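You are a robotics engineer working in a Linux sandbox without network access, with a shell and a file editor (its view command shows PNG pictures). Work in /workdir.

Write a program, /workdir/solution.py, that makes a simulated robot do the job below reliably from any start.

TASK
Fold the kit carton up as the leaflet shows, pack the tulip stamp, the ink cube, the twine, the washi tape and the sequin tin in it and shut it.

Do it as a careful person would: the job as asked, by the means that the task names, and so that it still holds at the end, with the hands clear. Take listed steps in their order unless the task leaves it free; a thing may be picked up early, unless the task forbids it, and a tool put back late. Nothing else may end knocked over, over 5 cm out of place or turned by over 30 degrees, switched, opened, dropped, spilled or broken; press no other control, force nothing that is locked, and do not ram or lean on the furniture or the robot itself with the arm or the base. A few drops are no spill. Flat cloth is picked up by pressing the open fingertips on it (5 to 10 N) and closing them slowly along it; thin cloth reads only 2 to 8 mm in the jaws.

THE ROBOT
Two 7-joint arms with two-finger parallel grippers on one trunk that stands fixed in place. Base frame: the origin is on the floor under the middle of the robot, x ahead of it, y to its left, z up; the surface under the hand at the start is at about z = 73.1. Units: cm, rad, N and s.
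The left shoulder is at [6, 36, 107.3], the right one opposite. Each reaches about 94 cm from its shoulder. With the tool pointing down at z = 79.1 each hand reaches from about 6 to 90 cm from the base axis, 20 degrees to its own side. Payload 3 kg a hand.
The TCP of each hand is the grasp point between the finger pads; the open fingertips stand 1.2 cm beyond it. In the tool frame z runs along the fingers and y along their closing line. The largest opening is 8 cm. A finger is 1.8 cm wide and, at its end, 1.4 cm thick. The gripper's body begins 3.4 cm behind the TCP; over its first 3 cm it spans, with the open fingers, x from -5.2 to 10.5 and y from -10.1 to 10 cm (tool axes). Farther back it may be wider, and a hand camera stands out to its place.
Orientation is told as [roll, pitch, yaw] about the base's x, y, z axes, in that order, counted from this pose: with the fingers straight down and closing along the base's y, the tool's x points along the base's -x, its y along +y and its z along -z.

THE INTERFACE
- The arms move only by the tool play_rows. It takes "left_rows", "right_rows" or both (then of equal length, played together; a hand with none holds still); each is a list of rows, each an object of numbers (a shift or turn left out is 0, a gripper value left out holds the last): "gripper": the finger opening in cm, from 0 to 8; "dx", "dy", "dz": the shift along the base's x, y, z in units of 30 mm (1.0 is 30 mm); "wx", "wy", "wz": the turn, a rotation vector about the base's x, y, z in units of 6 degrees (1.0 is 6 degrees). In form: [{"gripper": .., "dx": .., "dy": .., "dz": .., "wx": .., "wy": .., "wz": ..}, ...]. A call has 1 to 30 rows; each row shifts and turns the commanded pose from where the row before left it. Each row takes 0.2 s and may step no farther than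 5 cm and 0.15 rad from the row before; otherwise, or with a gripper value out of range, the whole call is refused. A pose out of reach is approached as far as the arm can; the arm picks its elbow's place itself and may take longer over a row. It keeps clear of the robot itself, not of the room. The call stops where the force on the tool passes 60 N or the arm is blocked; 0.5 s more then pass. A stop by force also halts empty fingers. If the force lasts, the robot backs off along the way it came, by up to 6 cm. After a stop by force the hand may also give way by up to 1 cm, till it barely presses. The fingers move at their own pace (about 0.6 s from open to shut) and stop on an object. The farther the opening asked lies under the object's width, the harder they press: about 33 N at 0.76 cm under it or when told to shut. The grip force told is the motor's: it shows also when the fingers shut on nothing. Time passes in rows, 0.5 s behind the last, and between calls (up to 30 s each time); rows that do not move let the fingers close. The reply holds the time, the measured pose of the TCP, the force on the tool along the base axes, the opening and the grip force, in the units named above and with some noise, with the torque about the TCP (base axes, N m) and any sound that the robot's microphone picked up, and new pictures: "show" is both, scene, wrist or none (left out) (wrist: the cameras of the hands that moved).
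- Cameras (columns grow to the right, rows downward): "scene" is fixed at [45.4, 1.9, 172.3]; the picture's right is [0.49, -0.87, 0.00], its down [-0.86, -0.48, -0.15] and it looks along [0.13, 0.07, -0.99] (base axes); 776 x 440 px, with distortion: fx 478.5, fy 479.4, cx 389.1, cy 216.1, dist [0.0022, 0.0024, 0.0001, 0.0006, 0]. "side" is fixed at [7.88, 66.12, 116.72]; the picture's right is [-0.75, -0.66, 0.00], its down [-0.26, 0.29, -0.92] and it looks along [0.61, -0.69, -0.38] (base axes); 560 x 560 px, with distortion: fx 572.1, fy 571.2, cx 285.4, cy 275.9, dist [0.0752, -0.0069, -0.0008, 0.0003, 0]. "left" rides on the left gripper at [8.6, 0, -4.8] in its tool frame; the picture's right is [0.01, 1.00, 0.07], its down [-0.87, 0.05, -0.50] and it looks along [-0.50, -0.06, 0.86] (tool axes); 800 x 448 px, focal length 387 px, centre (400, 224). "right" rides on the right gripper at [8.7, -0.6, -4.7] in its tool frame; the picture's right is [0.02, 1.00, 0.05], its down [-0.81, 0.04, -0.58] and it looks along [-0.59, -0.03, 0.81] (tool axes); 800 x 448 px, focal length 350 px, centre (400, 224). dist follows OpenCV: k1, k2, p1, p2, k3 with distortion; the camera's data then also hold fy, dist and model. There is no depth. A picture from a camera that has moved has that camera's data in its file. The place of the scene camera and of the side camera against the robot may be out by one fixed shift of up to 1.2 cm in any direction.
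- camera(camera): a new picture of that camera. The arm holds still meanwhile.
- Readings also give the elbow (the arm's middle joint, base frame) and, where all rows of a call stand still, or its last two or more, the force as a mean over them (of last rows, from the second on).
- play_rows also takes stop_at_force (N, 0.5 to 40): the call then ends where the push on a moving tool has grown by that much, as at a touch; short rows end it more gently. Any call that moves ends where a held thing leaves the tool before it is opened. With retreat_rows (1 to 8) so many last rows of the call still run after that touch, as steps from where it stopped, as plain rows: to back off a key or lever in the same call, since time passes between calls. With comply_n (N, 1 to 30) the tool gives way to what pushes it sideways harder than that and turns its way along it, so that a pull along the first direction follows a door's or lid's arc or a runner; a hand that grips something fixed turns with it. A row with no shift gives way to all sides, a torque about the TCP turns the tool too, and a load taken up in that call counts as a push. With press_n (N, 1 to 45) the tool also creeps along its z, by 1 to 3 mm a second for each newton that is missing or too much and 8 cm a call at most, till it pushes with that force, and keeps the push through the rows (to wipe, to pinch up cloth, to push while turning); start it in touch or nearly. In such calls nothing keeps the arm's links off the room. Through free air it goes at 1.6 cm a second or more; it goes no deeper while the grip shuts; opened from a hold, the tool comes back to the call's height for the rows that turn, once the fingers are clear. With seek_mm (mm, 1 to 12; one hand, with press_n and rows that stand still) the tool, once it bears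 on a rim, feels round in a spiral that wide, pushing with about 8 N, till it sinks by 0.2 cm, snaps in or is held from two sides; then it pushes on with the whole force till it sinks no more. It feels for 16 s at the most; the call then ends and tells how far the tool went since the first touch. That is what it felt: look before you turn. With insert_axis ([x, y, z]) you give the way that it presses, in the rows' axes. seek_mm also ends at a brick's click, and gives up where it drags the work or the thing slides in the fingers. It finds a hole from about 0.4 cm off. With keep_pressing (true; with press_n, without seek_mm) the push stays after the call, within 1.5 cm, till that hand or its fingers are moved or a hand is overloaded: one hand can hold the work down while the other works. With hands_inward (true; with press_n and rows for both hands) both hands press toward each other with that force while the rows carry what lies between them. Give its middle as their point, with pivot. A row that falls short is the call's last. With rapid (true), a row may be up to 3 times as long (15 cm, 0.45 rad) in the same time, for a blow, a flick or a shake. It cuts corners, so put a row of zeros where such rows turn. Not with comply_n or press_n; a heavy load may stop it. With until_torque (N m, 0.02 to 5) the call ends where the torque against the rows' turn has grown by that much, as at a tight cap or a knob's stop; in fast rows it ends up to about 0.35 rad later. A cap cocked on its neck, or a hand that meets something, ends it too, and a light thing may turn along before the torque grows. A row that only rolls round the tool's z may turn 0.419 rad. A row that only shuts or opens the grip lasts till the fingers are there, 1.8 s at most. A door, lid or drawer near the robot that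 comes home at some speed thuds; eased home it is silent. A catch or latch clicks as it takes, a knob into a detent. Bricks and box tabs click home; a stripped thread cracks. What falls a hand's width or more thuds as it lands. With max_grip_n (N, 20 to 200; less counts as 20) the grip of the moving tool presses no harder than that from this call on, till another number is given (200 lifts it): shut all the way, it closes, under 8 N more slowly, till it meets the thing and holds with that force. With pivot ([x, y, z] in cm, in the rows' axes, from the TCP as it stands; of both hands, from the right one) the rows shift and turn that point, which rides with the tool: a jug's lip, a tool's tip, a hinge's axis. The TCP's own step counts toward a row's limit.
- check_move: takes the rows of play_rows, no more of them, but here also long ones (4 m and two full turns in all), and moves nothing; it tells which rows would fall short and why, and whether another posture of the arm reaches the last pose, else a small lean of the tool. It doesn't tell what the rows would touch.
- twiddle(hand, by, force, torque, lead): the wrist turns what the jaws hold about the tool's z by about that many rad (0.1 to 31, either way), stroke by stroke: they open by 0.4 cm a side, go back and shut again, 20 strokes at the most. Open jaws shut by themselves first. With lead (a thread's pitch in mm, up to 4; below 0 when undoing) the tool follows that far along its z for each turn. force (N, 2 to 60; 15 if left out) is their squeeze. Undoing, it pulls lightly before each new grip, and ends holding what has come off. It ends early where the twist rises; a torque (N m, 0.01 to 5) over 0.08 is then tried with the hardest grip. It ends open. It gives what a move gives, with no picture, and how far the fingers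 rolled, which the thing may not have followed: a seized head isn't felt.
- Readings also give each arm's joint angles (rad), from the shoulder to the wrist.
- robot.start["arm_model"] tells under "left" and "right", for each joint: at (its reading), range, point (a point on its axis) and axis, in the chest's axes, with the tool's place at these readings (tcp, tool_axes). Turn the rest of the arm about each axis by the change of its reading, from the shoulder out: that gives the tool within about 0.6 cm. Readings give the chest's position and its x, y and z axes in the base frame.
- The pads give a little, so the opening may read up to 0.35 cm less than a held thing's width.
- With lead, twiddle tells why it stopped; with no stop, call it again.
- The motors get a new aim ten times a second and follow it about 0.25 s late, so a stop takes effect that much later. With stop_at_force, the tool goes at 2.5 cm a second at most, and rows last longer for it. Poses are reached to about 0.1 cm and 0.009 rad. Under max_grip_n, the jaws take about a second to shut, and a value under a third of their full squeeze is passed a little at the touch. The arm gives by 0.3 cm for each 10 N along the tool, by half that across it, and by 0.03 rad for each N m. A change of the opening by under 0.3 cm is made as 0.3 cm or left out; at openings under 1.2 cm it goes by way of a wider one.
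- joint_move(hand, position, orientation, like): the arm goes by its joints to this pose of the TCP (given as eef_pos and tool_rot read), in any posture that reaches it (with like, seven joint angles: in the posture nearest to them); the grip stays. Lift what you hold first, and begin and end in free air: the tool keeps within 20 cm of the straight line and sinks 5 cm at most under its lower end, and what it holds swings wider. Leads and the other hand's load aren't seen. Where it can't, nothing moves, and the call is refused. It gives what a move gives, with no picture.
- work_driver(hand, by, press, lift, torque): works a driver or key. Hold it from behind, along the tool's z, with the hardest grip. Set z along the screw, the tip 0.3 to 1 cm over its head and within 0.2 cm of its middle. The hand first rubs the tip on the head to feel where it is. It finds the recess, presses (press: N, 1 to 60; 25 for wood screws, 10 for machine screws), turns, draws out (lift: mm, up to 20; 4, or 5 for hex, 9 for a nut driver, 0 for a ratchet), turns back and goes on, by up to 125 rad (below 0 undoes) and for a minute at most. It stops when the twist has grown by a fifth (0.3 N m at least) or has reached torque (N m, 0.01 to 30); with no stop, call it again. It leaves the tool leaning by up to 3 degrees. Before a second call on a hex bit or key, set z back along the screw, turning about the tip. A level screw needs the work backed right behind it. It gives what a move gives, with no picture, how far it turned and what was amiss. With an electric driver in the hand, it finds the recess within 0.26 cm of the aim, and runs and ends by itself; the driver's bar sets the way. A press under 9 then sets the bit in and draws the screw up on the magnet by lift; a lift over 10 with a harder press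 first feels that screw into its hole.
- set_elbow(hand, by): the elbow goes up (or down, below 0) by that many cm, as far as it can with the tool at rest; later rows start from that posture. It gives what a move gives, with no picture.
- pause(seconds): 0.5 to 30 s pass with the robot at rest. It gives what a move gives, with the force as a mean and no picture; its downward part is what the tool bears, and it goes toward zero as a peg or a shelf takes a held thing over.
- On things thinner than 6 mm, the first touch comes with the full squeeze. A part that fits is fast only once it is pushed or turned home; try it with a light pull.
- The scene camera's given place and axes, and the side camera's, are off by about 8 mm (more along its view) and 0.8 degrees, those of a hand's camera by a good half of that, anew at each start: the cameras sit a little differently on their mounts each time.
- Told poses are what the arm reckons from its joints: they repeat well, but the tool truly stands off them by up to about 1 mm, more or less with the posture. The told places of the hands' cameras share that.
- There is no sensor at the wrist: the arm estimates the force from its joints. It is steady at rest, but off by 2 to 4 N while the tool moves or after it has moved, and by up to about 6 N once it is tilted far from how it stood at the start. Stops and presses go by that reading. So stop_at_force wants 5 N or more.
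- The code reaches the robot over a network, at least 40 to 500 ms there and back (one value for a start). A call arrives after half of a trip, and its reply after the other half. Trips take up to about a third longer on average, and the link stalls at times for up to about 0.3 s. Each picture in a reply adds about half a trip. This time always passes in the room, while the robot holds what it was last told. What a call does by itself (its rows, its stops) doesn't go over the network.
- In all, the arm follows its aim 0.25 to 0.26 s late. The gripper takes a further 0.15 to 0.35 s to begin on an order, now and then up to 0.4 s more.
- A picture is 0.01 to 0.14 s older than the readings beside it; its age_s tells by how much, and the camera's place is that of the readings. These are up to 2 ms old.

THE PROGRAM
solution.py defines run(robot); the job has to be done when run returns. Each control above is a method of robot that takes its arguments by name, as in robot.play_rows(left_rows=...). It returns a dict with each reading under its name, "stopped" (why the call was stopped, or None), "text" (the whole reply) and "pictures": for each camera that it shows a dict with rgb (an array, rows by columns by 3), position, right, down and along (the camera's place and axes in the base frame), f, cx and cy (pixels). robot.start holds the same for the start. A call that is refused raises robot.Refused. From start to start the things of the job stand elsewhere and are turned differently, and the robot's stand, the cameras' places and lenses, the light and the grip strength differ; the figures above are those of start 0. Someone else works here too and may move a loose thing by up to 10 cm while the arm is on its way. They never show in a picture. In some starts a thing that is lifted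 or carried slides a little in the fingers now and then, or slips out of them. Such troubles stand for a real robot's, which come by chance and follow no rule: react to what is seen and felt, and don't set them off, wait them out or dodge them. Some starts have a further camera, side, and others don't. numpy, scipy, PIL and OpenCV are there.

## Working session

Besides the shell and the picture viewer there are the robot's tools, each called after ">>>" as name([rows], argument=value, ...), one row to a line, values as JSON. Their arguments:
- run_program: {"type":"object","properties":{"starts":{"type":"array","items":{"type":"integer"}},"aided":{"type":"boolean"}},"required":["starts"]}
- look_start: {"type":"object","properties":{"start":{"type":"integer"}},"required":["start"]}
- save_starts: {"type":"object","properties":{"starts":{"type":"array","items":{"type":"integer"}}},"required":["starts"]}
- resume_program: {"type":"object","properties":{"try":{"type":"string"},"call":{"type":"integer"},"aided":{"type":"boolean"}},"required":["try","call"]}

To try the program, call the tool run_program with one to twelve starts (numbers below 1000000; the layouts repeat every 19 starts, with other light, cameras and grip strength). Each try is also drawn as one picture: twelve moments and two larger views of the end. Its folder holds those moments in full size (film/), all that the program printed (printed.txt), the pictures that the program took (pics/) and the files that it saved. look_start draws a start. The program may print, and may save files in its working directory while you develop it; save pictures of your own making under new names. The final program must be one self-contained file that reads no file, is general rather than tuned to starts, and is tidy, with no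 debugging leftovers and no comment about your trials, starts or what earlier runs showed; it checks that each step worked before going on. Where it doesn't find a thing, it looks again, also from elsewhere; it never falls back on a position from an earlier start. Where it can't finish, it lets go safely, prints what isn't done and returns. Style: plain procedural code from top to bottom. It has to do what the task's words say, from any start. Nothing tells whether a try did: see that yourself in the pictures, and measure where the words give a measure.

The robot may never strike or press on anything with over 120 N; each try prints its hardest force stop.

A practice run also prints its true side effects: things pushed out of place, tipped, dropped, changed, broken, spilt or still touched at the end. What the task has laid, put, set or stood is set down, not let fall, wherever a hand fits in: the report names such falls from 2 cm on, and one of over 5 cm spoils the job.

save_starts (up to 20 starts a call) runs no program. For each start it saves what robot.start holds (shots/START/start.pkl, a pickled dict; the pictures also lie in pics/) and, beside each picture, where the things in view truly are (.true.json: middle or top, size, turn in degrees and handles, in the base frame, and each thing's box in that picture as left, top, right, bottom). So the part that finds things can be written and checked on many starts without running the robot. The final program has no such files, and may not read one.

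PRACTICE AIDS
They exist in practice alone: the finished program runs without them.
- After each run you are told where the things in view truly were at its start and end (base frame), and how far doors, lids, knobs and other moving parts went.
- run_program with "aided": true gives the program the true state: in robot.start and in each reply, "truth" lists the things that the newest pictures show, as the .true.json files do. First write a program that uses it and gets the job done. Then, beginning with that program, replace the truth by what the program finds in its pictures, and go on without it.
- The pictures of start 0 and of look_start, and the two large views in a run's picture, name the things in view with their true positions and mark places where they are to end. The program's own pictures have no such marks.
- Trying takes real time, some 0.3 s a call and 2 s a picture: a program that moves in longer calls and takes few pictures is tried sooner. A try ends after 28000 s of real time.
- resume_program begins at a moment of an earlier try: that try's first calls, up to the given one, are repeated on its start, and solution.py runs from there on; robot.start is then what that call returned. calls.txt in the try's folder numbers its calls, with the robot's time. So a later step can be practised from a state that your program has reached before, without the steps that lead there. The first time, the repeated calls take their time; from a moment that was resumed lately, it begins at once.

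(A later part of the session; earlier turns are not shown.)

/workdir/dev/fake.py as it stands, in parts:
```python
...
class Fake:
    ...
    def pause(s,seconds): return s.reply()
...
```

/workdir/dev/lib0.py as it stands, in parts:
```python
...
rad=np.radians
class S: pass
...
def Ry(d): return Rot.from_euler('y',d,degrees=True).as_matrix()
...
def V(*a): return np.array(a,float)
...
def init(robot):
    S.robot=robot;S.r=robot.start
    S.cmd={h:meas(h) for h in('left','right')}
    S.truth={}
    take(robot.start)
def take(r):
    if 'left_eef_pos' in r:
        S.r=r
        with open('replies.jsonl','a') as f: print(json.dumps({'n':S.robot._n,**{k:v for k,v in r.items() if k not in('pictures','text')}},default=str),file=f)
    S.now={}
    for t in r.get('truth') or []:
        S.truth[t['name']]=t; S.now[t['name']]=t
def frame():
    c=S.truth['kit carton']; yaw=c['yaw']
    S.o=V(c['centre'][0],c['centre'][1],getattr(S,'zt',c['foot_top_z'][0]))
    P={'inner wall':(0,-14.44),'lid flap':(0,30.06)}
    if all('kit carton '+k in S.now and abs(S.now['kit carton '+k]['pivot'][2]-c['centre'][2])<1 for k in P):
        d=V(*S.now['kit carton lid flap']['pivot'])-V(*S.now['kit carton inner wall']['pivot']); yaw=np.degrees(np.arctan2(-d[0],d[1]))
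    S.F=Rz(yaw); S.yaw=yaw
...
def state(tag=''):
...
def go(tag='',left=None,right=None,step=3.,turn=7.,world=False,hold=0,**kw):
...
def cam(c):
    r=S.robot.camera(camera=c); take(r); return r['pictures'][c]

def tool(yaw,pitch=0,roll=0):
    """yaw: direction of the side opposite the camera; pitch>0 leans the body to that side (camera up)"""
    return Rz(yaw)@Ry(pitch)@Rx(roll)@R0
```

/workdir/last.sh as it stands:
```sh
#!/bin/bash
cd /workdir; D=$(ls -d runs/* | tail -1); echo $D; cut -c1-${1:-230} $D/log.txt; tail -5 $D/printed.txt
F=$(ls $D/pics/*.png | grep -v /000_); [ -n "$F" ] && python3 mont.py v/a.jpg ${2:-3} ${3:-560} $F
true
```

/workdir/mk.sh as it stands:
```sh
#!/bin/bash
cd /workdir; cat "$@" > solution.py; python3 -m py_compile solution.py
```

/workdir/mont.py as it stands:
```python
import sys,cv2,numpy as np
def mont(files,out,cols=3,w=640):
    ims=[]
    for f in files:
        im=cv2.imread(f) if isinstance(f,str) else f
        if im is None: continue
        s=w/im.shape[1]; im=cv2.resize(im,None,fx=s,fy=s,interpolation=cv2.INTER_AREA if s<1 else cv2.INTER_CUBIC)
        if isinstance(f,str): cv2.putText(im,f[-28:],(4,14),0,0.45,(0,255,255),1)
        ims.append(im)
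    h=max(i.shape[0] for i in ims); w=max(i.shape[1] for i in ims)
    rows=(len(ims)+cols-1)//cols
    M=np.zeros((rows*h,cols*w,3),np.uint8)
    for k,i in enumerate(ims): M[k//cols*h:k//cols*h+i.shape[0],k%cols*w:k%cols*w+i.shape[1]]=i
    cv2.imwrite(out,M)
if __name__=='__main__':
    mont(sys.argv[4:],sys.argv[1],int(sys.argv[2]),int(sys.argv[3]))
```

```bash
cd /workdir; ./last.sh 400
```

```text
runs/014_start13
start t0 n1 L[-2.66,17.73,30.14] F[0,0,0] g8.0 R[-4.29,-24.87,32.88] F[0,0,0] g8.0 C[0.0,0.0,0.1] y-0 t0 
a t3 n2 L[3.05,12.96,11.92] F[0,0,-2] g8.0 R[-13.95,-15.03,11.92] F[0,-1,-1] g0.0 C[0.0,0.0,0.1] y-0 t0 
press t8 n4 L[4.27,0.92,1.72] F[-3,0,24] g8.0 R[-14.0,-15.05,11.95] F[1,-2,-1] g0.0 C[0.2,0.0,0.1] y-0 t0 
push t14 n8 R[-13.99,-7.14,1.22] F[-15,-1,4] g0.0 C[0.5,0.1,0.1] y1 t0 
a10 t16 n9 R[-13.75,-7.21,1.72] F[-10,-3,-4] g0.0 C[0.6,0.1,0.1] y1 t0 Ls=6
a20 t17 n10 R[-13.63,-7.18,2.37] F[-8,-2,-3] g0.0 C[0.7,0.1,0.1] y1 t0 Ls=13
a30 t19 n11 R[-13.38,-7.22,3.1] F[-10,-2,-4] g0.0 C[0.7,0.1,0.1] y1 t0 Ls=22
a45 t20 n12 R[-12.85,-7.22,3.69] F[-11,-4,-1] g0.0 C[0.9,0.2,0.1] y2 t0 Ls=28
a60 t22 n13 R[-11.56,-7.04,4.17] F[-2,0,-1] g0.0 C[0.8,0.2,0.1] y2 t0 Ls=9
back t24 n14 R[-14.9,-7.07,4.19] F[2,-1,-1] g0.0 C[0.8,0.2,0.1] y2 t0 Ls=9
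press t30 n17 R[-14.9,-7.04,4.2] F[2,-2,-1] g0.0 C[0.5,0.3,0.1] y2 t0 Ls=9
fold-10.5 t34 n19 R[-11.95,-7.01,4.23] F[-2,-2,-2] g0.0 C[0.5,0.3,0.1] y2 t0 Ls=9
back t36 n20 R[-14.48,-7.05,3.13] F[1,0,0] g0.0 C[0.5,0.3,0.1] y2 t0 Ls=9
fold-9.3 t39 n21 R[-10.8,-7.06,4.18] F[-1,-2,-2] g0.0 C[0.5,0.3,0.1] y2 t0 Ls=9
back t42 n22 R[-14.48,-7.03,3.08] F[1,-1,-2] g0.0 C[0.5,0.3,0.1] y2 t0 Ls=9
fold-8.1 t45 n23 R[-9.59,-7.04,4.11] F[-1,-1,0] g0.0 C[0.5,0.3,0.1] y2 t0 Ls=9
back t48 n24 R[-14.52,-7.05,3.08] F[0,-2,1] g0.0 C[0.5,0.3,0.1] y2 t0 Ls=9
fold-7.2 t52 n25 R[-8.77,-7.03,4.16] F[0,-1,-2] g0.0 C[0.5,0.3,0.1] y2 t0 Ls=9
back t56 n26 R[-14.58,-7.02,3.04] F[0,-1,-1] g0.0 C[0.5,0.3,0.1] y2 t0 Ls=9
fold-6.3 t60 n27 R[-7.86,-7.01,4.15] F[-3,1,-1] g0.0 C[0.5,0.3,0.1] y2 t0 Ls=9
back t64 n28 R[-14.57,-7.02,3.03] F[-1,0,-1] g0.0 C[0.5,0.3,0.1] y2 t0 Ls=9
fold-6.3 t73 n30 R[-7.93,-6.98,4.1] F[0,-2,-2] g0.0 C[0.5,0.3,0.1] y2 t0 Ls=9
back t78 n31 R[-14.54,-6.99,3.0] F[1,-1,0] g0.0 C[0.5,0.3,0.1] y2 t0 Ls=9
fold-5.5 t82 n32 R[-7.14,-7.03,4.05] F[0,-1,0] g0.0 C[0.5,0.3,0.1] y2 t0 Ls=9
back t86 n33 R[-14.62,-6.98,2.96] F[0,-1,0] g0.0 C[0.5,0.3,0.1] y2 t0 Ls=9
fold-4.8 t91 n34 R[-6.41,-6.94,4.1] F[-1,0,0] g0.0 C[0.5,0.3,0.1] y2 t0 Ls=9
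back t95 n35 R[-14.58,-6.99,2.96] F[1,-2,0] g0.0 C[0.5,0.3,0.1] y2 t0 Ls=9
up t98 n36 R[-14.6,-7.02,12.92] F[-1,-1,-2] g0.0 C[0.4,0.4,0.1] y2 t0 Ls=9
30s t129 n37 R[-14.6,-7.01,12.92] F[-1,-1,-2] g0.0 C[0.4,0.4,0.1] y2 t0 Ls=9
```

```bash
cd /workdir; cat > dev/e5.py <<'E'
def run(robot):
    init(robot);frame();state('start')
    RL=tool(90,35)
    R=Ry(-2)@tool(90)
    go('a',left=[((3,13,12),RL,8)],right=[((-14,-15,12),R,0)])
    go('',left=[((4,1,3),RL)],hold=1)
    go('press',left=[((4,1,0.6),RL)],step=.3,hold=2)
    S.show=['right']
    e=-13.0
    tip=V(0,-1.4,1.2)
    def at(x,z): return (V(x,-7,z)-R@tip,R,0)
    go('',right=[at(e-1,10),at(e-1,3)],hold=1)
    def ang(): return S.truth['kit carton left side']['now']
    def bite(a1,pre=.9):
        a0=ang();x=lambda a:e+5.1-5.1*np.cos(rad(a));z=lambda a:5.1*np.sin(rad(a));dz=min(z(a0),1.2)
        go('',right=[at(x(a0)-.9,1.5+z(a0)-dz)],step=1)
        go('',right=[at(x(a0)-.9,z(a0)-dz)],step=.4)
        go('push',right=[at(x(a0)+pre,z(a0)-dz)],step=.3)
        go(f'a{a1}',right=[at(x(a)+pre,z(a)-dz) for a in np.linspace(a0,a1,10)],step=.4,hold=2)
        go('back',right=[at(e-1,z(a1)-dz)],step=.5,hold=3)
    bite(28);bite(45,.6);bite(65,.5)
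    cam('side')
    go('',left=[((4,1,8),RL),((0,20,8),RL),((0,20,2.5),RL)],hold=1)
    go('press',left=[((0,20,.8),RL)],step=.3,hold=2)
    for x,h in((-9.3,2),(-8.1,2),(-7.2,2),(-6.3,2),(-6.3,28),(-5.5,2),(-4.5,2)):
        a0=ang()
        z=3.1
        go('',right=[at(-14,max(.1,min(z,5.1*np.sin(rad(a0))-1.2)))],step=1)
        go(f'fold{x}',right=[at(e+5.1-5.1*np.cos(rad(a))+.2,min(z,5.1*np.sin(rad(a))-1.2)) for a in np.arange(a0,70,6)]+[at(x,z)],step=.5,hold=h)
        go('back',right=[at(-14,z)],step=.5,hold=3)
    go('up',right=[at(-14,12)],left=[((0,22,12),RL,8)],step=1)
    take(robot.pause(seconds=30));state('30s')
    cam('side')
E
./mk.sh dev/lib0.py dev/e5.py
```

```text
(no output)
```

>>> run_program(starts=[13], aided=true)

```text
start 13: the program ran to its end; ended at 156 s after 47 calls; force stops 0; side effects: none; picture: runs/015_start13/film.png
truly, at the start (base frame, cm): kit carton middle [57.2, -1.3, 73.4], turned -9.0 degrees; tulip stamp middle [81.4, 0.3, 74.3], turned 153.0 degrees; kit carton inside top [57.3, -1.1, 73.6], turned -9.0 degrees; ink cube middle [78.8, 13.1, 74.2], turned -39.0 degrees; twine middle [71.6, -18.4, 74.3], turned -81.0 degrees; washi tape middle [80.9, -32.5, 74.1], turned 16.0 degrees; sequin tin middle [77.4, -5.0, 74.2], turned -159.0 degrees; kit carton lid middle [60.6, 20.4, 73.4], turned to 0.0 degrees (shut 90.0, open 0.0); kit carton back wall middle [58.9, 9.8, 73.4], turned to -0.0 degrees (shut 90.0, open 0.0); kit carton left lid wing middle [51.0, 22.2, 73.4], turned to 0.0 degrees (shut 90.0, open 0.0); kit carton left back ear middle [48.4, 11.4, 73.4], turned to 0.0 degrees (shut 90.0, open 0.0); kit carton right lid wing middle [70.2, 19.3, 73.4], turned to 0.0 degrees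 (shut 90.0, open 0.0); kit carton lid flap middle [62.1, 30.5, 73.4], turned to 0.0 degrees (shut 90.0, open 0.0); kit carton right back ear middle [69.5, 8.2, 73.4], turned to 0.0 degrees (shut 90.0, open 0.0); kit carton inner wall middle [54.7, -18.0, 73.4], turned to 0.0 degrees (shut 90.0, open 0.0); kit carton wall top middle [55.1, -15.2, 73.4], turned to -0.0 degrees (shut 90.0, open 0.0)
truly, at the end (base frame, cm): kit carton middle [59.6, -0.8, 73.4], turned -2.0 degrees; tulip stamp middle [81.4, 0.3, 74.3], turned 153.0 degrees; kit carton inside top [59.6, -0.6, 73.6], turned -2.0 degrees; ink cube middle [78.8, 13.1, 74.2], turned -39.0 degrees; twine middle [71.6, -18.4, 74.3], turned -81.0 degrees; washi tape middle [80.9, -32.5, 74.1], turned 16.0 degrees; sequin tin middle [77.4, -5.0, 74.2], turned -159.0 degrees; kit carton lid middle [60.5, 21.2, 73.4], turned to 0.0 degrees (shut 90.0, open 0.0); kit carton left front ear middle [48.7, -11.6, 74.7], turned to -0.0 degrees (shut 90.0, open 0.0); kit carton right lid wing middle [70.2, 21.1, 73.4], turned to 0.0 degrees (shut 90.0, open 0.0); kit carton left side middle [49.2, -0.3, 74.7], turned to 29.5 degrees (shut 90.0, open 0.0); kit carton left lid wing middle [50.8, 21.9, 73.4], turned to 0.1 degrees (shut 90.0, open 0.0); kit carton back wall middle [60.0, 10.5, 73.4], turned to -0.0 degrees (shut 90.0, open 0.0); kit carton lid flap middle [60.9, 31.4, 73.4], turned to 0.0 degrees (shut 90.0, open 0.0); kit carton left back ear middle [49.7, 10.8, 74.7], turned to 0.0 degrees (shut 90.0, open 0.0); kit carton right back ear middle [70.7, 10.0, 73.5], turned to 1.0 degrees (shut 90.0, open 0.0)
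truly, parts that move: kit carton lid turns from 90 (shut) to 0 (open) degrees: 0 at the start, 0 to 0.1 on the way, 0 at the end; kit carton back wall turns from 90 (shut) to 0 (open) degrees: -0 at the start, -0.1 to -0 on the way, -0 at the end; kit carton left lid wing turns from 90 (shut) to 0 (open) degrees: 0 at the start, 0 to 0.1 on the way, 0.1 at the end; kit carton left back ear turns from 90 (shut) to 0 (open) degrees: 0 at the start, 0 to 0 on the way, 0 at the end; kit carton right lid wing turns from 90 (shut) to 0 (open) degrees: 0 at the start, 0 to 0 on the way, 0 at the end; kit carton lid flap turns from 90 (shut) to 0 (open) degrees: 0 at the start, 0 to 0 on the way, 0 at the end; kit carton right back ear turns from 90 (shut) to 0 (open) degrees: 0 at the start, 0 to 1 on the way, 1 at the end; kit carton inner wall turns from 90 (shut) to 0 (open) degrees: 0 at the start, 0 to 0 on the way, -0 at the end
```

```bash
cd /workdir; ./last.sh 400
```

```text
runs/015_start13
start t0 n1 L[-2.66,17.73,30.14] F[0,0,0] g8.0 R[-4.29,-24.87,32.88] F[0,0,0] g8.0 C[0.0,0.0,0.1] y-0 t0 
a t3 n2 L[3.05,12.96,11.92] F[0,0,-2] g8.0 R[-13.95,-15.03,11.92] F[0,-1,-1] g0.0 C[0.0,0.0,0.1] y-0 t0 
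press t8 n4 L[4.27,0.92,1.72] F[-3,0,24] g8.0 R[-14.0,-15.05,11.95] F[1,-2,-1] g0.0 C[0.2,0.0,0.1] y-0 t0 
push t14 n8 R[-13.94,-7.1,1.25] F[-15,0,5] g0.0 C[0.6,0.1,0.1] y1 t0 
a28 t17 n9 R[-13.22,-7.2,3.32] F[-11,-3,-2] g0.0 C[0.7,0.1,0.1] y1 t0 Ls=25
back t19 n10 R[-15.38,-7.02,3.51] F[0,-2,0] g0.0 C[0.5,0.1,0.1] y1 t0 Ls=6
push t23 n13 R[-14.27,-7.05,1.22] F[-16,-2,8] g0.0 C[0.5,0.1,0.1] y1 t0 Ls=6
a45 t26 n14 R[-12.59,-7.16,4.0] F[-9,-2,0] g0.0 C[0.6,0.1,0.1] y1 t0 Ls=39
back t28 n15 R[-15.37,-7.02,4.06] F[2,-1,0] g0.0 C[0.5,0.1,0.1] y1 t0 Ls=16
push t32 n18 R[-13.81,-7.05,1.24] F[-5,-2,1] g0.0 C[0.5,0.1,0.1] y1 t0 Ls=15
a65 t37 n19 R[-11.14,-7.03,4.49] F[-7,1,0] g0.0 C[0.6,0.1,0.1] y1 t0 Ls=63
back t40 n20 R[-15.37,-7.06,4.45] F[1,-1,0] g0.0 C[0.5,0.1,0.1] y1 t0 Ls=30
press t45 n23 R[-15.38,-7.08,4.46] F[-1,-1,-1] g0.0 C[0.3,0.1,0.1] y1 t0 Ls=30
fold-9.3 t50 n25 R[-10.75,-7.18,4.15] F[-5,-3,0] g0.0 C[1.2,0.5,0.1] y3 t0 Ls=57
back t54 n26 R[-15.34,-7.04,4.16] F[2,0,-1] g0.0 C[1.1,0.4,0.1] y2 t0 Ls=30 Rbe=1
fold-8.1 t59 n28 R[-9.51,-7.2,4.14] F[-5,-5,2] g0.0 C[2.9,1.0,0.1] y7 t0 Ls=43 Rbe=1
back t63 n29 R[-15.36,-7.14,4.11] F[1,-1,0] g0.0 C[2.6,0.9,0.1] y7 t0 Ls=30 Rbe=1
fold-7.2 t69 n31 R[-8.57,-7.06,4.16] F[-1,0,-1] g0.0 C[2.6,0.9,0.1] y7 t0 Ls=30
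back t73 n32 R[-15.4,-7.13,4.17] F[1,-2,-1] g0.0 C[2.6,0.9,0.1] y7 t0 Ls=30 Rbe=1
fold-6.3 t79 n34 R[-7.64,-7.11,4.13] F[-2,-1,0] g0.0 C[2.6,0.9,0.1] y7 t0 Ls=30
back t83 n35 R[-15.38,-7.18,4.11] F[1,0,-1] g0.0 C[2.6,0.9,0.1] y7 t0 Ls=30 Rbe=1
fold-6.3 t95 n38 R[-7.66,-7.1,4.08] F[-2,-1,0] g0.0 C[2.6,0.9,0.1] y7 t0 Ls=30
back t99 n39 R[-15.43,-7.11,4.14] F[1,-1,-1] g0.0 C[2.6,0.9,0.1] y7 t0 Ls=30 Rbe=1
fold-5.5 t106 n41 R[-7.05,-7.13,4.11] F[-1,-1,-1] g0.0 C[2.6,0.9,0.1] y7 t0 Ls=30
back t110 n42 R[-15.42,-7.03,4.16] F[2,-1,0] g0.0 C[2.6,0.9,0.1] y7 t0 Ls=30 Rbe=1
fold-4.5 t117 n44 R[-5.95,-7.04,4.15] F[-2,0,-2] g0.0 C[2.6,0.9,0.1] y7 t0 Ls=30
back t122 n45 R[-15.39,-6.98,4.16] F[0,0,-1] g0.0 C[2.6,0.9,0.1] y7 t0 Ls=30 Rbe=1
up t125 n46 R[-15.36,-6.95,13.03] F[0,0,-2] g0.0 C[2.3,0.9,0.1] y7 t0 Ls=30 Rbe=1
30s t156 n47 R[-15.36,-6.95,13.02] F[0,0,-1] g0.0 C[2.3,0.9,0.1] y7 t0 Ls=30 Rbe=1
```

```bash
cd /workdir && ls && cat dev/lib0.py && cat dev/e5.py && cat mk.sh last.sh
```

```text
__pycache__
dev
last.sh
mk.sh
mont.py
pics
runs
shots
solution.py
start0
v
import numpy as np, cv2, json
from scipy.spatial.transform import Rotation as Rot
R0=np.diag([-1.,1,-1])
rad=np.radians
class S: pass
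def log(*a):
    with open('log.txt','a') as f: print(*a,file=f)
def Rx(d): return Rot.from_euler('x',d,degrees=True).as_matrix()
def Ry(d): return Rot.from_euler('y',d,degrees=True).as_matrix()
def Rz(d): return Rot.from_euler('z',d,degrees=True).as_matrix()
def V(*a): return np.array(a,float)
def meas(h,r=None):
    r=r or S.r
    return np.array(r[h+'_eef_pos']),Rot.from_euler('xyz',r[h+'_tool_rot']).as_matrix()@R0
def init(robot):
    S.robot=robot;S.r=robot.start
    S.cmd={h:meas(h) for h in('left','right')}
    S.truth={}
    take(robot.start)
def take(r):
    if 'left_eef_pos' in r:
        S.r=r
        with open('replies.jsonl','a') as f: print(json.dumps({'n':S.robot._n,**{k:v for k,v in r.items() if k not in('pictures','text')}},default=str),file=f)
    S.now={}
    for t in r.get('truth') or []:
        S.truth[t['name']]=t; S.now[t['name']]=t
def frame():
    c=S.truth['kit carton']; yaw=c['yaw']
    S.o=V(c['centre'][0],c['centre'][1],getattr(S,'zt',c['foot_top_z'][0]))
    P={'inner wall':(0,-14.44),'lid flap':(0,30.06)}
    if all('kit carton '+k in S.now and abs(S.now['kit carton '+k]['pivot'][2]-c['centre'][2])<1 for k in P):
        d=V(*S.now['kit carton lid flap']['pivot'])-V(*S.now['kit carton inner wall']['pivot']); yaw=np.degrees(np.arctan2(-d[0],d[1]))
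    S.F=Rz(yaw); S.yaw=yaw
def W(p,R): return S.o+S.F@np.asarray(p,float),S.F@R
def loc(h):
    p,R=meas(h); return S.F.T@(p-S.o)
AB={'left side':'Ls','right side':'Rs','left front ear':'Lfe','right front ear':'Rfe','left back ear':'Lbe','right back ear':'Rbe','front wall':'fw','wall top':'wt','inner wall':'iw','back wall':'bw','lid':'lid','left lid wing':'Lw','right lid wing':'Rw','lid flap':'fl'}
def state(tag=''):
    r=S.r;s=f"{tag} t{r['time']:.0f} n{S.robot._n}"
    for h in getattr(S,'show',('left','right')):
        s+=f" {h[0].upper()}{np.round(loc(h),2).tolist()} F{np.round(S.F.T@r[h+'_contact_force']).astype(int).tolist()} g{r[h+'_finger_gap']}"
    c=S.now.get('kit carton')
    if c: s+=f" C{np.round(S.F.T@(V(*c['centre'])-S.o),1).tolist()} y{c['yaw']-S.yaw:.0f} t{c['tilt']}"
    s+=' '+' '.join(f"{v}={S.now['kit carton '+k]['now']:.0f}" for k,v in AB.items() if 'kit carton '+k in S.now and abs(S.now['kit carton '+k]['now'])>.5)
    if r['stopped']: s+=' STOP:'+str(r['stopped'])[:80]
    for l in r['text'].split('\n'):
        k=l.split(':')[0].replace('left','').replace('right','')
        if k not in('time','_eef_pos','_tool_rot','_contact_force','_moment','_finger_gap','_grasp_force','_joint angles','_elbow','chest position','stops so far','chest axes') and 'joints allow' not in k and 'mean' not in k and not k.startswith('stopped'): s+=' |'+l[:170]
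    log(s.replace(', ',','))
def rows_of(h,poses,n_list):
    p,R=S.cmd[h];rows=[]
    for (q,Q,g),n in zip(poses,n_list):
        d=(q-p)/3/n;w=Rot.from_matrix(Q@R.T).as_rotvec(degrees=True)/6/n
        for i in range(n):
            row=dict(zip(('dx','dy','dz','wx','wy','wz'),map(float,[*d,*w])))
            if g is not None: row['gripper']=float(g)
            rows.append(row)
        p,R=q,Q
    S.cmd[h]=(p,R)
    return rows
def go(tag='',left=None,right=None,step=3.,turn=7.,world=False,hold=0,**kw):
    hs={h:[((np.asarray(w[0],float),w[1]) if world else W(w[0],w[1]))+(w[2] if len(w)>2 else None,) for w in ws] for h,ws in(('left',left),('right',right)) if ws}
    m=max(len(v) for v in hs.values())
    ns=[1]*m
    for h,v in hs.items():
        v+=[v[-1]]*(m-len(v))
        p,R=S.cmd[h]
        for i,(q,Q,g) in enumerate(v):
            ns[i]=max(ns[i],int(np.ceil(max(np.linalg.norm(q-p)/step,np.degrees(Rot.from_matrix(Q@R.T).magnitude())/turn)-1e-6)));p,R=q,Q
    rows={h+'_rows':rows_of(h,v,ns)+[{'dx':0.}]*hold for h,v in hs.items()}
    n=sum(ns)+hold
    for i in range(0,n,30):
        k=dict(kw)
        if i+30<n: k.pop('show',None)
        take(S.robot.play_rows(**{a:b[i:i+30] for a,b in rows.items()},**k))
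        if S.r['stopped']:
            for h in hs: S.cmd[h]=meas(h)
            break
    if tag: state(tag)
    return S.r
def jm(h,p,R,world=False,like=None):
    p,R=(np.asarray(p,float),R) if world else W(p,R)
    k={'like':list(like)} if like is not None else {}
    take(S.robot.joint_move(hand=h,position=[float(x) for x in p],orientation=[float(x) for x in Rot.from_matrix(R@R0).as_euler('xyz')],**k))
    S.cmd[h]=(p,R)
def cam(c):
    r=S.robot.camera(camera=c); take(r); return r['pictures'][c]

def tool(yaw,pitch=0,roll=0):
    """yaw: direction of the side opposite the camera; pitch>0 leans the body to that side (camera up)"""
    return Rz(yaw)@Ry(pitch)@Rx(roll)@R0
def run(robot):
    init(robot);frame();state('start')
    RL=tool(90,35)
    R=Ry(-2)@tool(90)
    go('a',left=[((3,13,12),RL,8)],right=[((-14,-15,12),R,0)])
    go('',left=[((4,1,3),RL)],hold=1)
    go('press',left=[((4,1,0.6),RL)],step=.3,hold=2)
    S.show=['right']
    e=-13.0
    tip=V(0,-1.4,1.2)
    def at(x,z): return (V(x,-7,z)-R@tip,R,0)
    go('',right=[at(e-1,10),at(e-1,3)],hold=1)
    def ang(): return S.truth['kit carton left side']['now']
    def bite(a1,pre=.9):
        a0=ang();x=lambda a:e+5.1-5.1*np.cos(rad(a));z=lambda a:5.1*np.sin(rad(a));dz=min(z(a0),1.2)
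        go('',right=[at(x(a0)-.9,1.5+z(a0)-dz)],step=1)
        go('',right=[at(x(a0)-.9,z(a0)-dz)],step=.4)
        go('push',right=[at(x(a0)+pre,z(a0)-dz)],step=.3)
        go(f'a{a1}',right=[at(x(a)+pre,z(a)-dz) for a in np.linspace(a0,a1,10)],step=.4,hold=2)
        go('back',right=[at(e-1,z(a1)-dz)],step=.5,hold=3)
    bite(28);bite(45,.6);bite(65,.5)
    cam('side')
    go('',left=[((4,1,8),RL),((0,20,8),RL),((0,20,2.5),RL)],hold=1)
    go('press',left=[((0,20,.8),RL)],step=.3,hold=2)
    for x,h in((-9.3,2),(-8.1,2),(-7.2,2),(-6.3,2),(-6.3,28),(-5.5,2),(-4.5,2)):
        a0=ang()
        z=3.1
        go('',right=[at(-14,max(.1,min(z,5.1*np.sin(rad(a0))-1.2)))],step=1)
        go(f'fold{x}',right=[at(e+5.1-5.1*np.cos(rad(a))+.2,min(z,5.1*np.sin(rad(a))-1.2)) for a in np.arange(a0,70,6)]+[at(x,z)],step=.5,hold=h)
        go('back',right=[at(-14,z)],step=.5,hold=3)
    go('up',right=[at(-14,12)],left=[((0,22,12),RL,8)],step=1)
    take(robot.pause(seconds=30));state('30s')
    cam('side')
#!/bin/bash
cd /workdir; cat "$@" > solution.py; python3 -m py_compile solution.py
#!/bin/bash
cd /workdir; D=$(ls -d runs/* | tail -1); echo $D; cut -c1-${1:-230} $D/log.txt; tail -5 $D/printed.txt
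F=$(ls $D/pics/*.png | grep -v /000_); [ -n "$F" ] && python3 mont.py v/a.jpg ${2:-3} ${3:-560} $F
true
```

```bash
cd /workdir && cat dev/kin.py && cat dev/fake.py && ls v
```

```text
import numpy as np,pickle,json
from scipy.spatial.transform import Rotation as Rot
R0=np.diag([-1.,1,-1])
_s=pickle.load(open('/workdir/shots/13/start.pkl','rb'))
M={h:{k:np.array(v,float) for k,v in m.items()} for h,m in _s['arm_model'].items()}
CH=np.array([0,0,107.3])
def rod(a,t):
    K=np.array([[0,-a[2],a[1]],[a[2],0,-a[0]],[-a[1],a[0],0]]);return np.eye(3)+np.sin(t)*K+(1-np.cos(t))*K@K
def fk(h,q):
    m=M[h];R=np.eye(3);t=CH.copy();P=[];A=[]
    for i in range(7):
        a=m['axis'][i]/np.linalg.norm(m['axis'][i]);p=m['point'][i]
        P.append(R@p+t);A.append(R@a)
        Q=rod(a,q[i]-m['at'][i]);t=t+R@(p-Q@p);R=R@Q
    return R@m['tcp']+t,R@m['tool_axes'].T,np.array(P),np.array(A)
def jac(p,P,A): return np.vstack([np.cross(A,p-P).T/100,A.T])
def ik(h,q,p,R,n=30,Wt=np.ones(7)):
    q=np.array(q,float);lo,hi=M[h]['range'].T
    for i in range(n):
        a,B,P,A=fk(h,q);e=np.r_[(p-a)/100,Rot.from_matrix(R@B.T).as_rotvec()]
        if np.abs(e).max()<1e-4: break
        J=jac(a,P,A)*Wt;d=Wt*(J.T@np.linalg.solve(J@J.T+1e-4*np.eye(6),e))
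        q=np.clip(q+d*min(1,.15/np.abs(d).max()),lo,hi)
    return q,np.abs(e).max()
def shapes(h,q,g=8):
    """list of (name,kind,params): capsules (a,b,r) and boxes (c,R,half)"""
    p,R,P,A=fk(h,q);x,y,z=R.T;w=P[4];a6=A[5]*(1 if h=='left' else -1)
    f=A[4]*np.sign(A[4]@(w-P[3]));s=1 if h=='left' else -1
    u=(P[2]-P[1])/31.6;ax=P[6]-10.7*z
    caps=[('upper',P[1],P[1]+22*u,6.3),('elbow',P[3]+5.5*A[3],P[3]-5.5*A[3],6.3),('fore',w-30*f,w-21*f,5.7),('fore2',w-20*f-4*a6,w-4*f-9*a6,3.6),
      ('l5',w-8.3*a6,w-5*a6,4.9),('l6a',w-2*a6,w+1.8*a6,5.0),('l6b',ax-4*z,ax+6.5*z,4.7),('l6c',w,ax,4.5),('pilot',ax+8*z,ax+8*z+6.3*s*y,3.0)]
    return caps,hand_boxes(p,R,g)
CR=Rot.from_euler('y',-32,degrees=True).as_matrix()
def hand_boxes(p,R,g):
    I=np.eye(3)
    b=[('body',(0,0,-4.4),I,(2.1,10.1,1.0)),('body2',(0,0,-8.2),I,(2.9,10.0,2.8)),('bbox',(-4.1,0,-5.4),I,(1.1,1.75,2.0)),('cam',(9.2,0,-5.9),CR,(1.4,1.6,1.3)),('rod',(5.6,0,-7.4),Rot.from_euler('y',-22,degrees=True).as_matrix(),(3,.5,.5))]
    for s in(1,-1):
        b+=[('tip',(0,s*(g/2+.7),.3),I,(.9,.7,.9)),('fing',(0,s*(g/2+1.5),-2),I,(1.05,1.1,1.4))]
    return [(n,p+R@np.array(c,float),R@Q,np.array(hf)) for n,c,Q,hf in b]
_G={}
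def bpts(b):
    n,c,R,hf=b;k=tuple(hf)
    if k not in _G:
        ax=[np.linspace(-t,t,int(np.ceil(2*t/1.0))+1) for t in hf]
        g=np.stack(np.meshgrid(*ax),-1).reshape(-1,3);_G[k]=g[(np.abs(np.abs(g)-hf)<1e-6).sum(1)>=2]
    return c+_G[k]@R.T
def bsd(b,X):
    d=np.abs((X-b[1])@b[2])-b[3];return np.linalg.norm(np.maximum(d,0),axis=1)+np.minimum(d.max(1),0)
def cloud(sh):
    caps,boxes=sh;X=[];r=[];N=[]
    for n,a,b,rr in caps:
        k=int(np.linalg.norm(a-b)/1.5)+2;X.append(np.linspace(a,b,k));r+=[rr]*k;N+=[n]*k
    for b in boxes:
        q=bpts(b);X.append(q);r+=[0]*len(q);N+=[b[0]]*len(q)
    return np.vstack(X),np.array(r),N
def dist(s1,s2):
    best=(99,'','')
    for k,(a,b) in enumerate(((s1,s2),(s2,s1))):
        X,r,N=cloud(a)
        for o in b[0]+b[1]:
            if np.ndim(o[2])==1:
                v=o[2]-o[1];t=np.clip((X-o[1])@v/(v@v),0,1);d=np.linalg.norm(X-o[1]-t[:,None]*v,axis=1)-o[3]-r
            else: d=bsd(o,X)-r
            i=d.argmin()
            if d[i]<best[0]: best=(round(float(d[i]),1),)+((N[i],o[0]) if k==0 else (o[0],N[i]))
    return best
def proj(p,W):
    d=W-np.array(p['position']);z=d@np.array(p['along']);x=d@np.array(p['right'])/z;y=d@np.array(p['down'])/z
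    if 'dist' in p:
        k=p['dist'];r=x*x+y*y;s=1+k[0]*r+k[1]*r*r;x,y=x*s,y*s
    return np.stack([p['f']*x+p['cx'],p.get('fy',p['f'])*y+p['cy']],-1),z
def replies(run): return [json.loads(l) for l in open(run+'/replies.jsonl')]
import sys,os,pickle,json,copy,importlib.util
sys.path.insert(0,'/workdir/dev')
from kin import *
class Fake:
    class Refused(Exception): pass
    def __init__(s,start):
        s.start=pickle.load(open(f'/workdir/shots/{start}/start.pkl','rb'))
        s.truth=json.load(open(f'/workdir/shots/{start}/pics/000_scene.true.json'))['things'];s.start['truth']=s.truth
        s.zt=s.truth[0]['foot_top_z'][0];s._n=1;s.t=0
        s.q={h:np.array(s.start[h+'_joint angles']) for h in M};s.g={h:8 for h in M}
        s.c={h:fk(h,s.q[h])[:2] for h in M};s.reset()
    def reset(s): s.d=(99,);s.low=(99,);s.lim=(99,);s.err=0
    def check(s):
        sh={h:shapes(h,s.q[h],s.g[h]) for h in M}
        s.d=min(s.d,dist(sh['left'],sh['right']))
        for h in M:
            X,r,N=cloud(sh[h]);z=X[:,2]-r-s.zt+np.array([9*(n in('tip','fing')) for n in N]);s.low=min(s.low,(round(z.min(),1).item(),h[0]+N[z.argmin()]))
            m=np.minimum(s.q[h]-M[h]['range'][:,0],M[h]['range'][:,1]-s.q[h]);s.lim=min(s.lim,(round(m.min(),2).item(),h[0]+str(m.argmin()+1)))
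    def reply(s):
        s._n+=1;r={'stopped':None,'time':s.t,'truth':s.truth,'pictures':s.start['pictures'],'text':'time: 0'}
        for h in M:
            p,R=s.c[h];r.update({h+'_eef_pos':p.tolist(),h+'_tool_rot':Rot.from_matrix(R@R0).as_euler('xyz').tolist(),h+'_contact_force':[0,0,0],h+'_moment':[0,0,0],h+'_finger_gap':s.g[h],h+'_grasp_force':0,h+'_joint angles':s.q[h].tolist()})
        return r
    def report(s):
        o=f"d{s.d if s.d[0]<6 else ''} low{s.low if s.low[0]<2 else ''} lim{s.lim if s.lim[0]<.35 else ''} {'IKERR %.3f'%s.err if s.err>.003 else ''}";s.reset();return o
    def play_rows(s,left_rows=None,right_rows=None,**k):
        n=len(left_rows or right_rows);assert n<=30
        for i in range(n):
            for h,rows in(('left',left_rows),('right',right_rows)):
                if not rows: continue
                w=rows[i];d=3*np.array([w.get(a,0) for a in('dx','dy','dz')]);o=6*np.array([w.get(a,0) for a in('wx','wy','wz')]);assert np.linalg.norm(d)<=5 and np.linalg.norm(o)<=8.59
                s.c[h]=(s.c[h][0]+d,Rot.from_rotvec(o,degrees=True).as_matrix()@s.c[h][1]);s.g[h]=w.get('gripper',s.g[h])
                s.q[h],e=ik(h,s.q[h],*s.c[h]);s.err=max(s.err,e)
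            if i%2==0 or i==n-1: s.check()
        s.t+=n*.2+.7
        return s.reply()
    def joint_move(s,hand,position,orientation,like=None):
        s.c[hand]=(np.array(position,float),Rot.from_euler('xyz',orientation).as_matrix()@R0);s.q[hand],e=ik(hand,s.q[hand] if like is None else like,*s.c[hand],n=200);s.err=max(s.err,e);s.check();return s.reply()
    def camera(s,camera): return s.reply()
    def pause(s,seconds): return s.reply()
if __name__=='__main__':
    sp=importlib.util.spec_from_file_location('sol','/workdir/solution.py');m=importlib.util.module_from_spec(sp);sp.loader.exec_module(m)
    os.makedirs('/tmp/fk',exist_ok=True);os.chdir('/tmp/fk');os.system('rm -f *')
    f=Fake(int(sys.argv[1]))
    def st(tag=''):
        o=f.report()
        if o.strip()!='d low lim': print(tag,o)
    m.state=st;m.run(f)
a.jpg
b.jpg
```

View /workdir/start0/pics/000_scene.png

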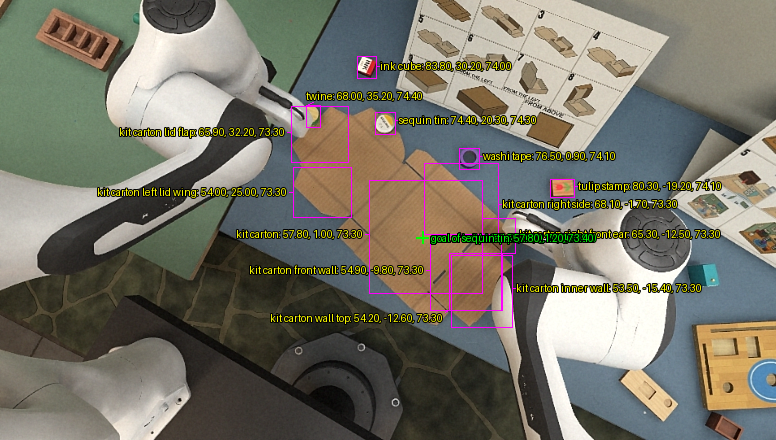

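View /workdir/start0/pics/000_side.png

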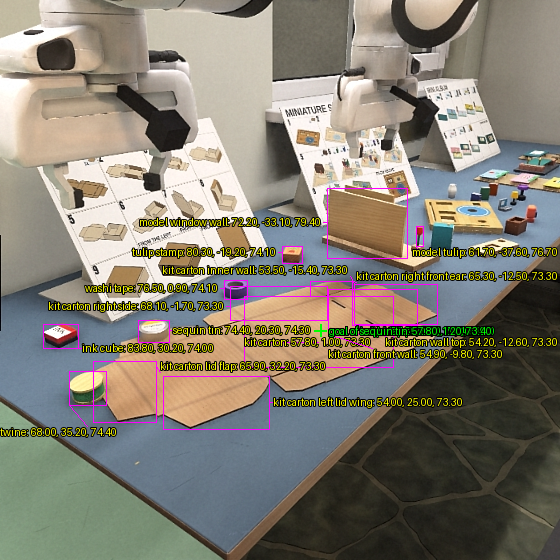

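```bash
cd /workdir && ls runs; for d in runs/00[2-4]*; do echo $d; ls $d/pics | grep png | tr '\n' ' '; echo; done; python3 -c "
import json
t=json.load(open('shots/13/pics/000_scene.true.json'))
for x in t['things']: print({k:v for k,v in x.items() if k not in ('box',)})
" | cut -c1-330 | head -30
```

```text
002_start0
003_start13
004_start13
005_start13
006_start13
007_start13
008_start13
009_start13
010_start13
011_start13
012_start13
013_start13
014_start13
015_start13
runs/002_start0
000_left.png 000_right.png 000_scene.png 000_side.png 004_left.png 006_left.png 008_left.png 011_left.png 013_left.png 016_left.png 018_left.png 020_left.png 023_scene.png 024_left.png 024_scene.png 
runs/003_start13
000_left.png 000_right.png 000_scene.png 000_side.png 002_left.png 005_left.png 007_left.png 009_left.png 012_left.png 015_left.png 
runs/004_start13
000_left.png 000_right.png 000_scene.png 000_side.png 018_side.png 019_left.png 
{'name': 'kit carton', 'centre': [57.2, -1.3, 73.4], 'size': [16.3, 17.3, 0.3], 'yaw': -9.0, 'tilt': 0, 'foot_top_z': [73.3, 73.6]}
{'name': 'tulip stamp', 'centre': [81.4, 0.3, 74.3], 'size': [3.6, 4.4, 2.0], 'yaw': 153.0, 'tilt': 0, 'foot_top_z': [73.3, 75.3]}
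{'name': 'kit carton inside', 'top': [57.3, -1.1, 73.6], 'size': [13.6, 13.6], 'yaw': -9.0}
{'name': 'ink cube', 'centre': [78.8, 13.1, 74.2], 'size': [3.4, 3.4, 1.9], 'yaw': -39.0, 'tilt': 0, 'foot_top_z': [73.3, 75.2]}
{'name': 'twine', 'centre': [71.6, -18.4, 74.3], 'size': [3.9, 3.9, 2.0], 'yaw': -81.0, 'tilt': 0, 'foot_top_z': [73.3, 75.3]}
{'name': 'washi tape', 'centre': [80.9, -32.5, 74.1], 'size': [4.4, 4.4, 1.7], 'yaw': 16.0, 'tilt': 0, 'foot_top_z': [73.3, 75.0]}
{'name': 'sequin tin', 'centre': [77.4, -5.0, 74.2], 'size': [4.7, 4.7, 1.8], 'yaw': -159.0, 'tilt': 0, 'foot_top_z': [73.3, 75.1]}
{'name': 'kit carton lid', 'centre': [60.6, 20.4, 73.4], 'moves': 'turns', 'axis': [0.99, -0.15, 0.0], 'pivot': [59.3, 12.4, 73.4], 'now': 0.0, 'shut_open': [90.0, 0.0]}
{'name': 'kit carton back wall', 'centre': [58.9, 9.8, 73.4], 'moves': 'turns', 'axis': [0.99, -0.15, 0.0], 'pivot': [58.6, 7.3, 73.4], 'now': -0.0, 'shut_open': [90.0, 0.0]}
{'name': 'kit carton left lid wing', 'centre': [51.0, 22.2, 73.4], 'handles': [[49.7, 23.6, 73.4]], 'moves': 'turns', 'axis': [0.15, 0.99, 0.0], 'pivot': [52.9, 21.6, 73.4], 'now': 0.0, 'shut_open': [90.0, 0.0]}
{'name': 'kit carton left back ear', 'centre': [48.4, 11.4, 73.4], 'handles': [[49.7, 13.4, 73.4]], 'moves': 'turns', 'axis': [0.99, -0.15, 0.0], 'pivot': [47.8, 8.6, 73.4], 'now': 0.0, 'shut_open': [90.0, 0.0]}
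{'name': 'kit carton right lid wing', 'centre': [70.2, 19.3, 73.4], 'handles': [[71.9, 20.2, 73.4]], 'moves': 'turns', 'axis': [-0.15, -0.99, 0.0], 'pivot': [68.2, 19.3, 73.4], 'now': 0.0, 'shut_open': [90.0, 0.0]}
{'name': 'kit carton lid flap', 'centre': [62.1, 30.5, 73.4], 'handles': [[62.3, 31.9, 73.4]], 'moves': 'turns', 'axis': [0.99, -0.15, 0.0], 'pivot': [61.8, 28.5, 73.4], 'now': 0.0, 'shut_open': [90.0, 0.0]}
{'name': 'kit carton right back ear', 'centre': [69.5, 8.2, 73.4], 'handles': [[69.4, 10.4, 73.4]], 'moves': 'turns', 'axis': [0.99, -0.15, 0.0], 'pivot': [69.2, 5.3, 73.4], 'now': 0.0, 'shut_open': [90.0, 0.0]}
{'name': 'kit carton inner wall', 'centre': [54.7, -18.0, 73.4], 'handles': [[54.4, -19.7, 73.4]], 'moves': 'turns', 'axis': [-0.99, 0.15, 0.0], 'pivot': [55.1, -15.5, 73.4], 'now': 0.0, 'shut_open': [90.0, 0.0]}
{'name': 'kit carton wall top', 'centre': [55.1, -15.2, 73.4], 'moves': 'turns', 'axis': [-0.99, 0.15, 0.0], 'pivot': [55.2, -14.9, 73.4], 'now': -0.0, 'shut_open': [90.0, 0.0]}
```

```bash
cd /workdir && python3 -c "
import cv2,glob
from mont import mont
fs=['runs/002_start0/pics/%03d_left.png'%i for i in (4,6,8,11,13,16)]
mont([cv2.imread(f)[::-1,::-1].copy() for f in fs],'v/a.jpg',2,800)
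"
```

```text
(no output)
```

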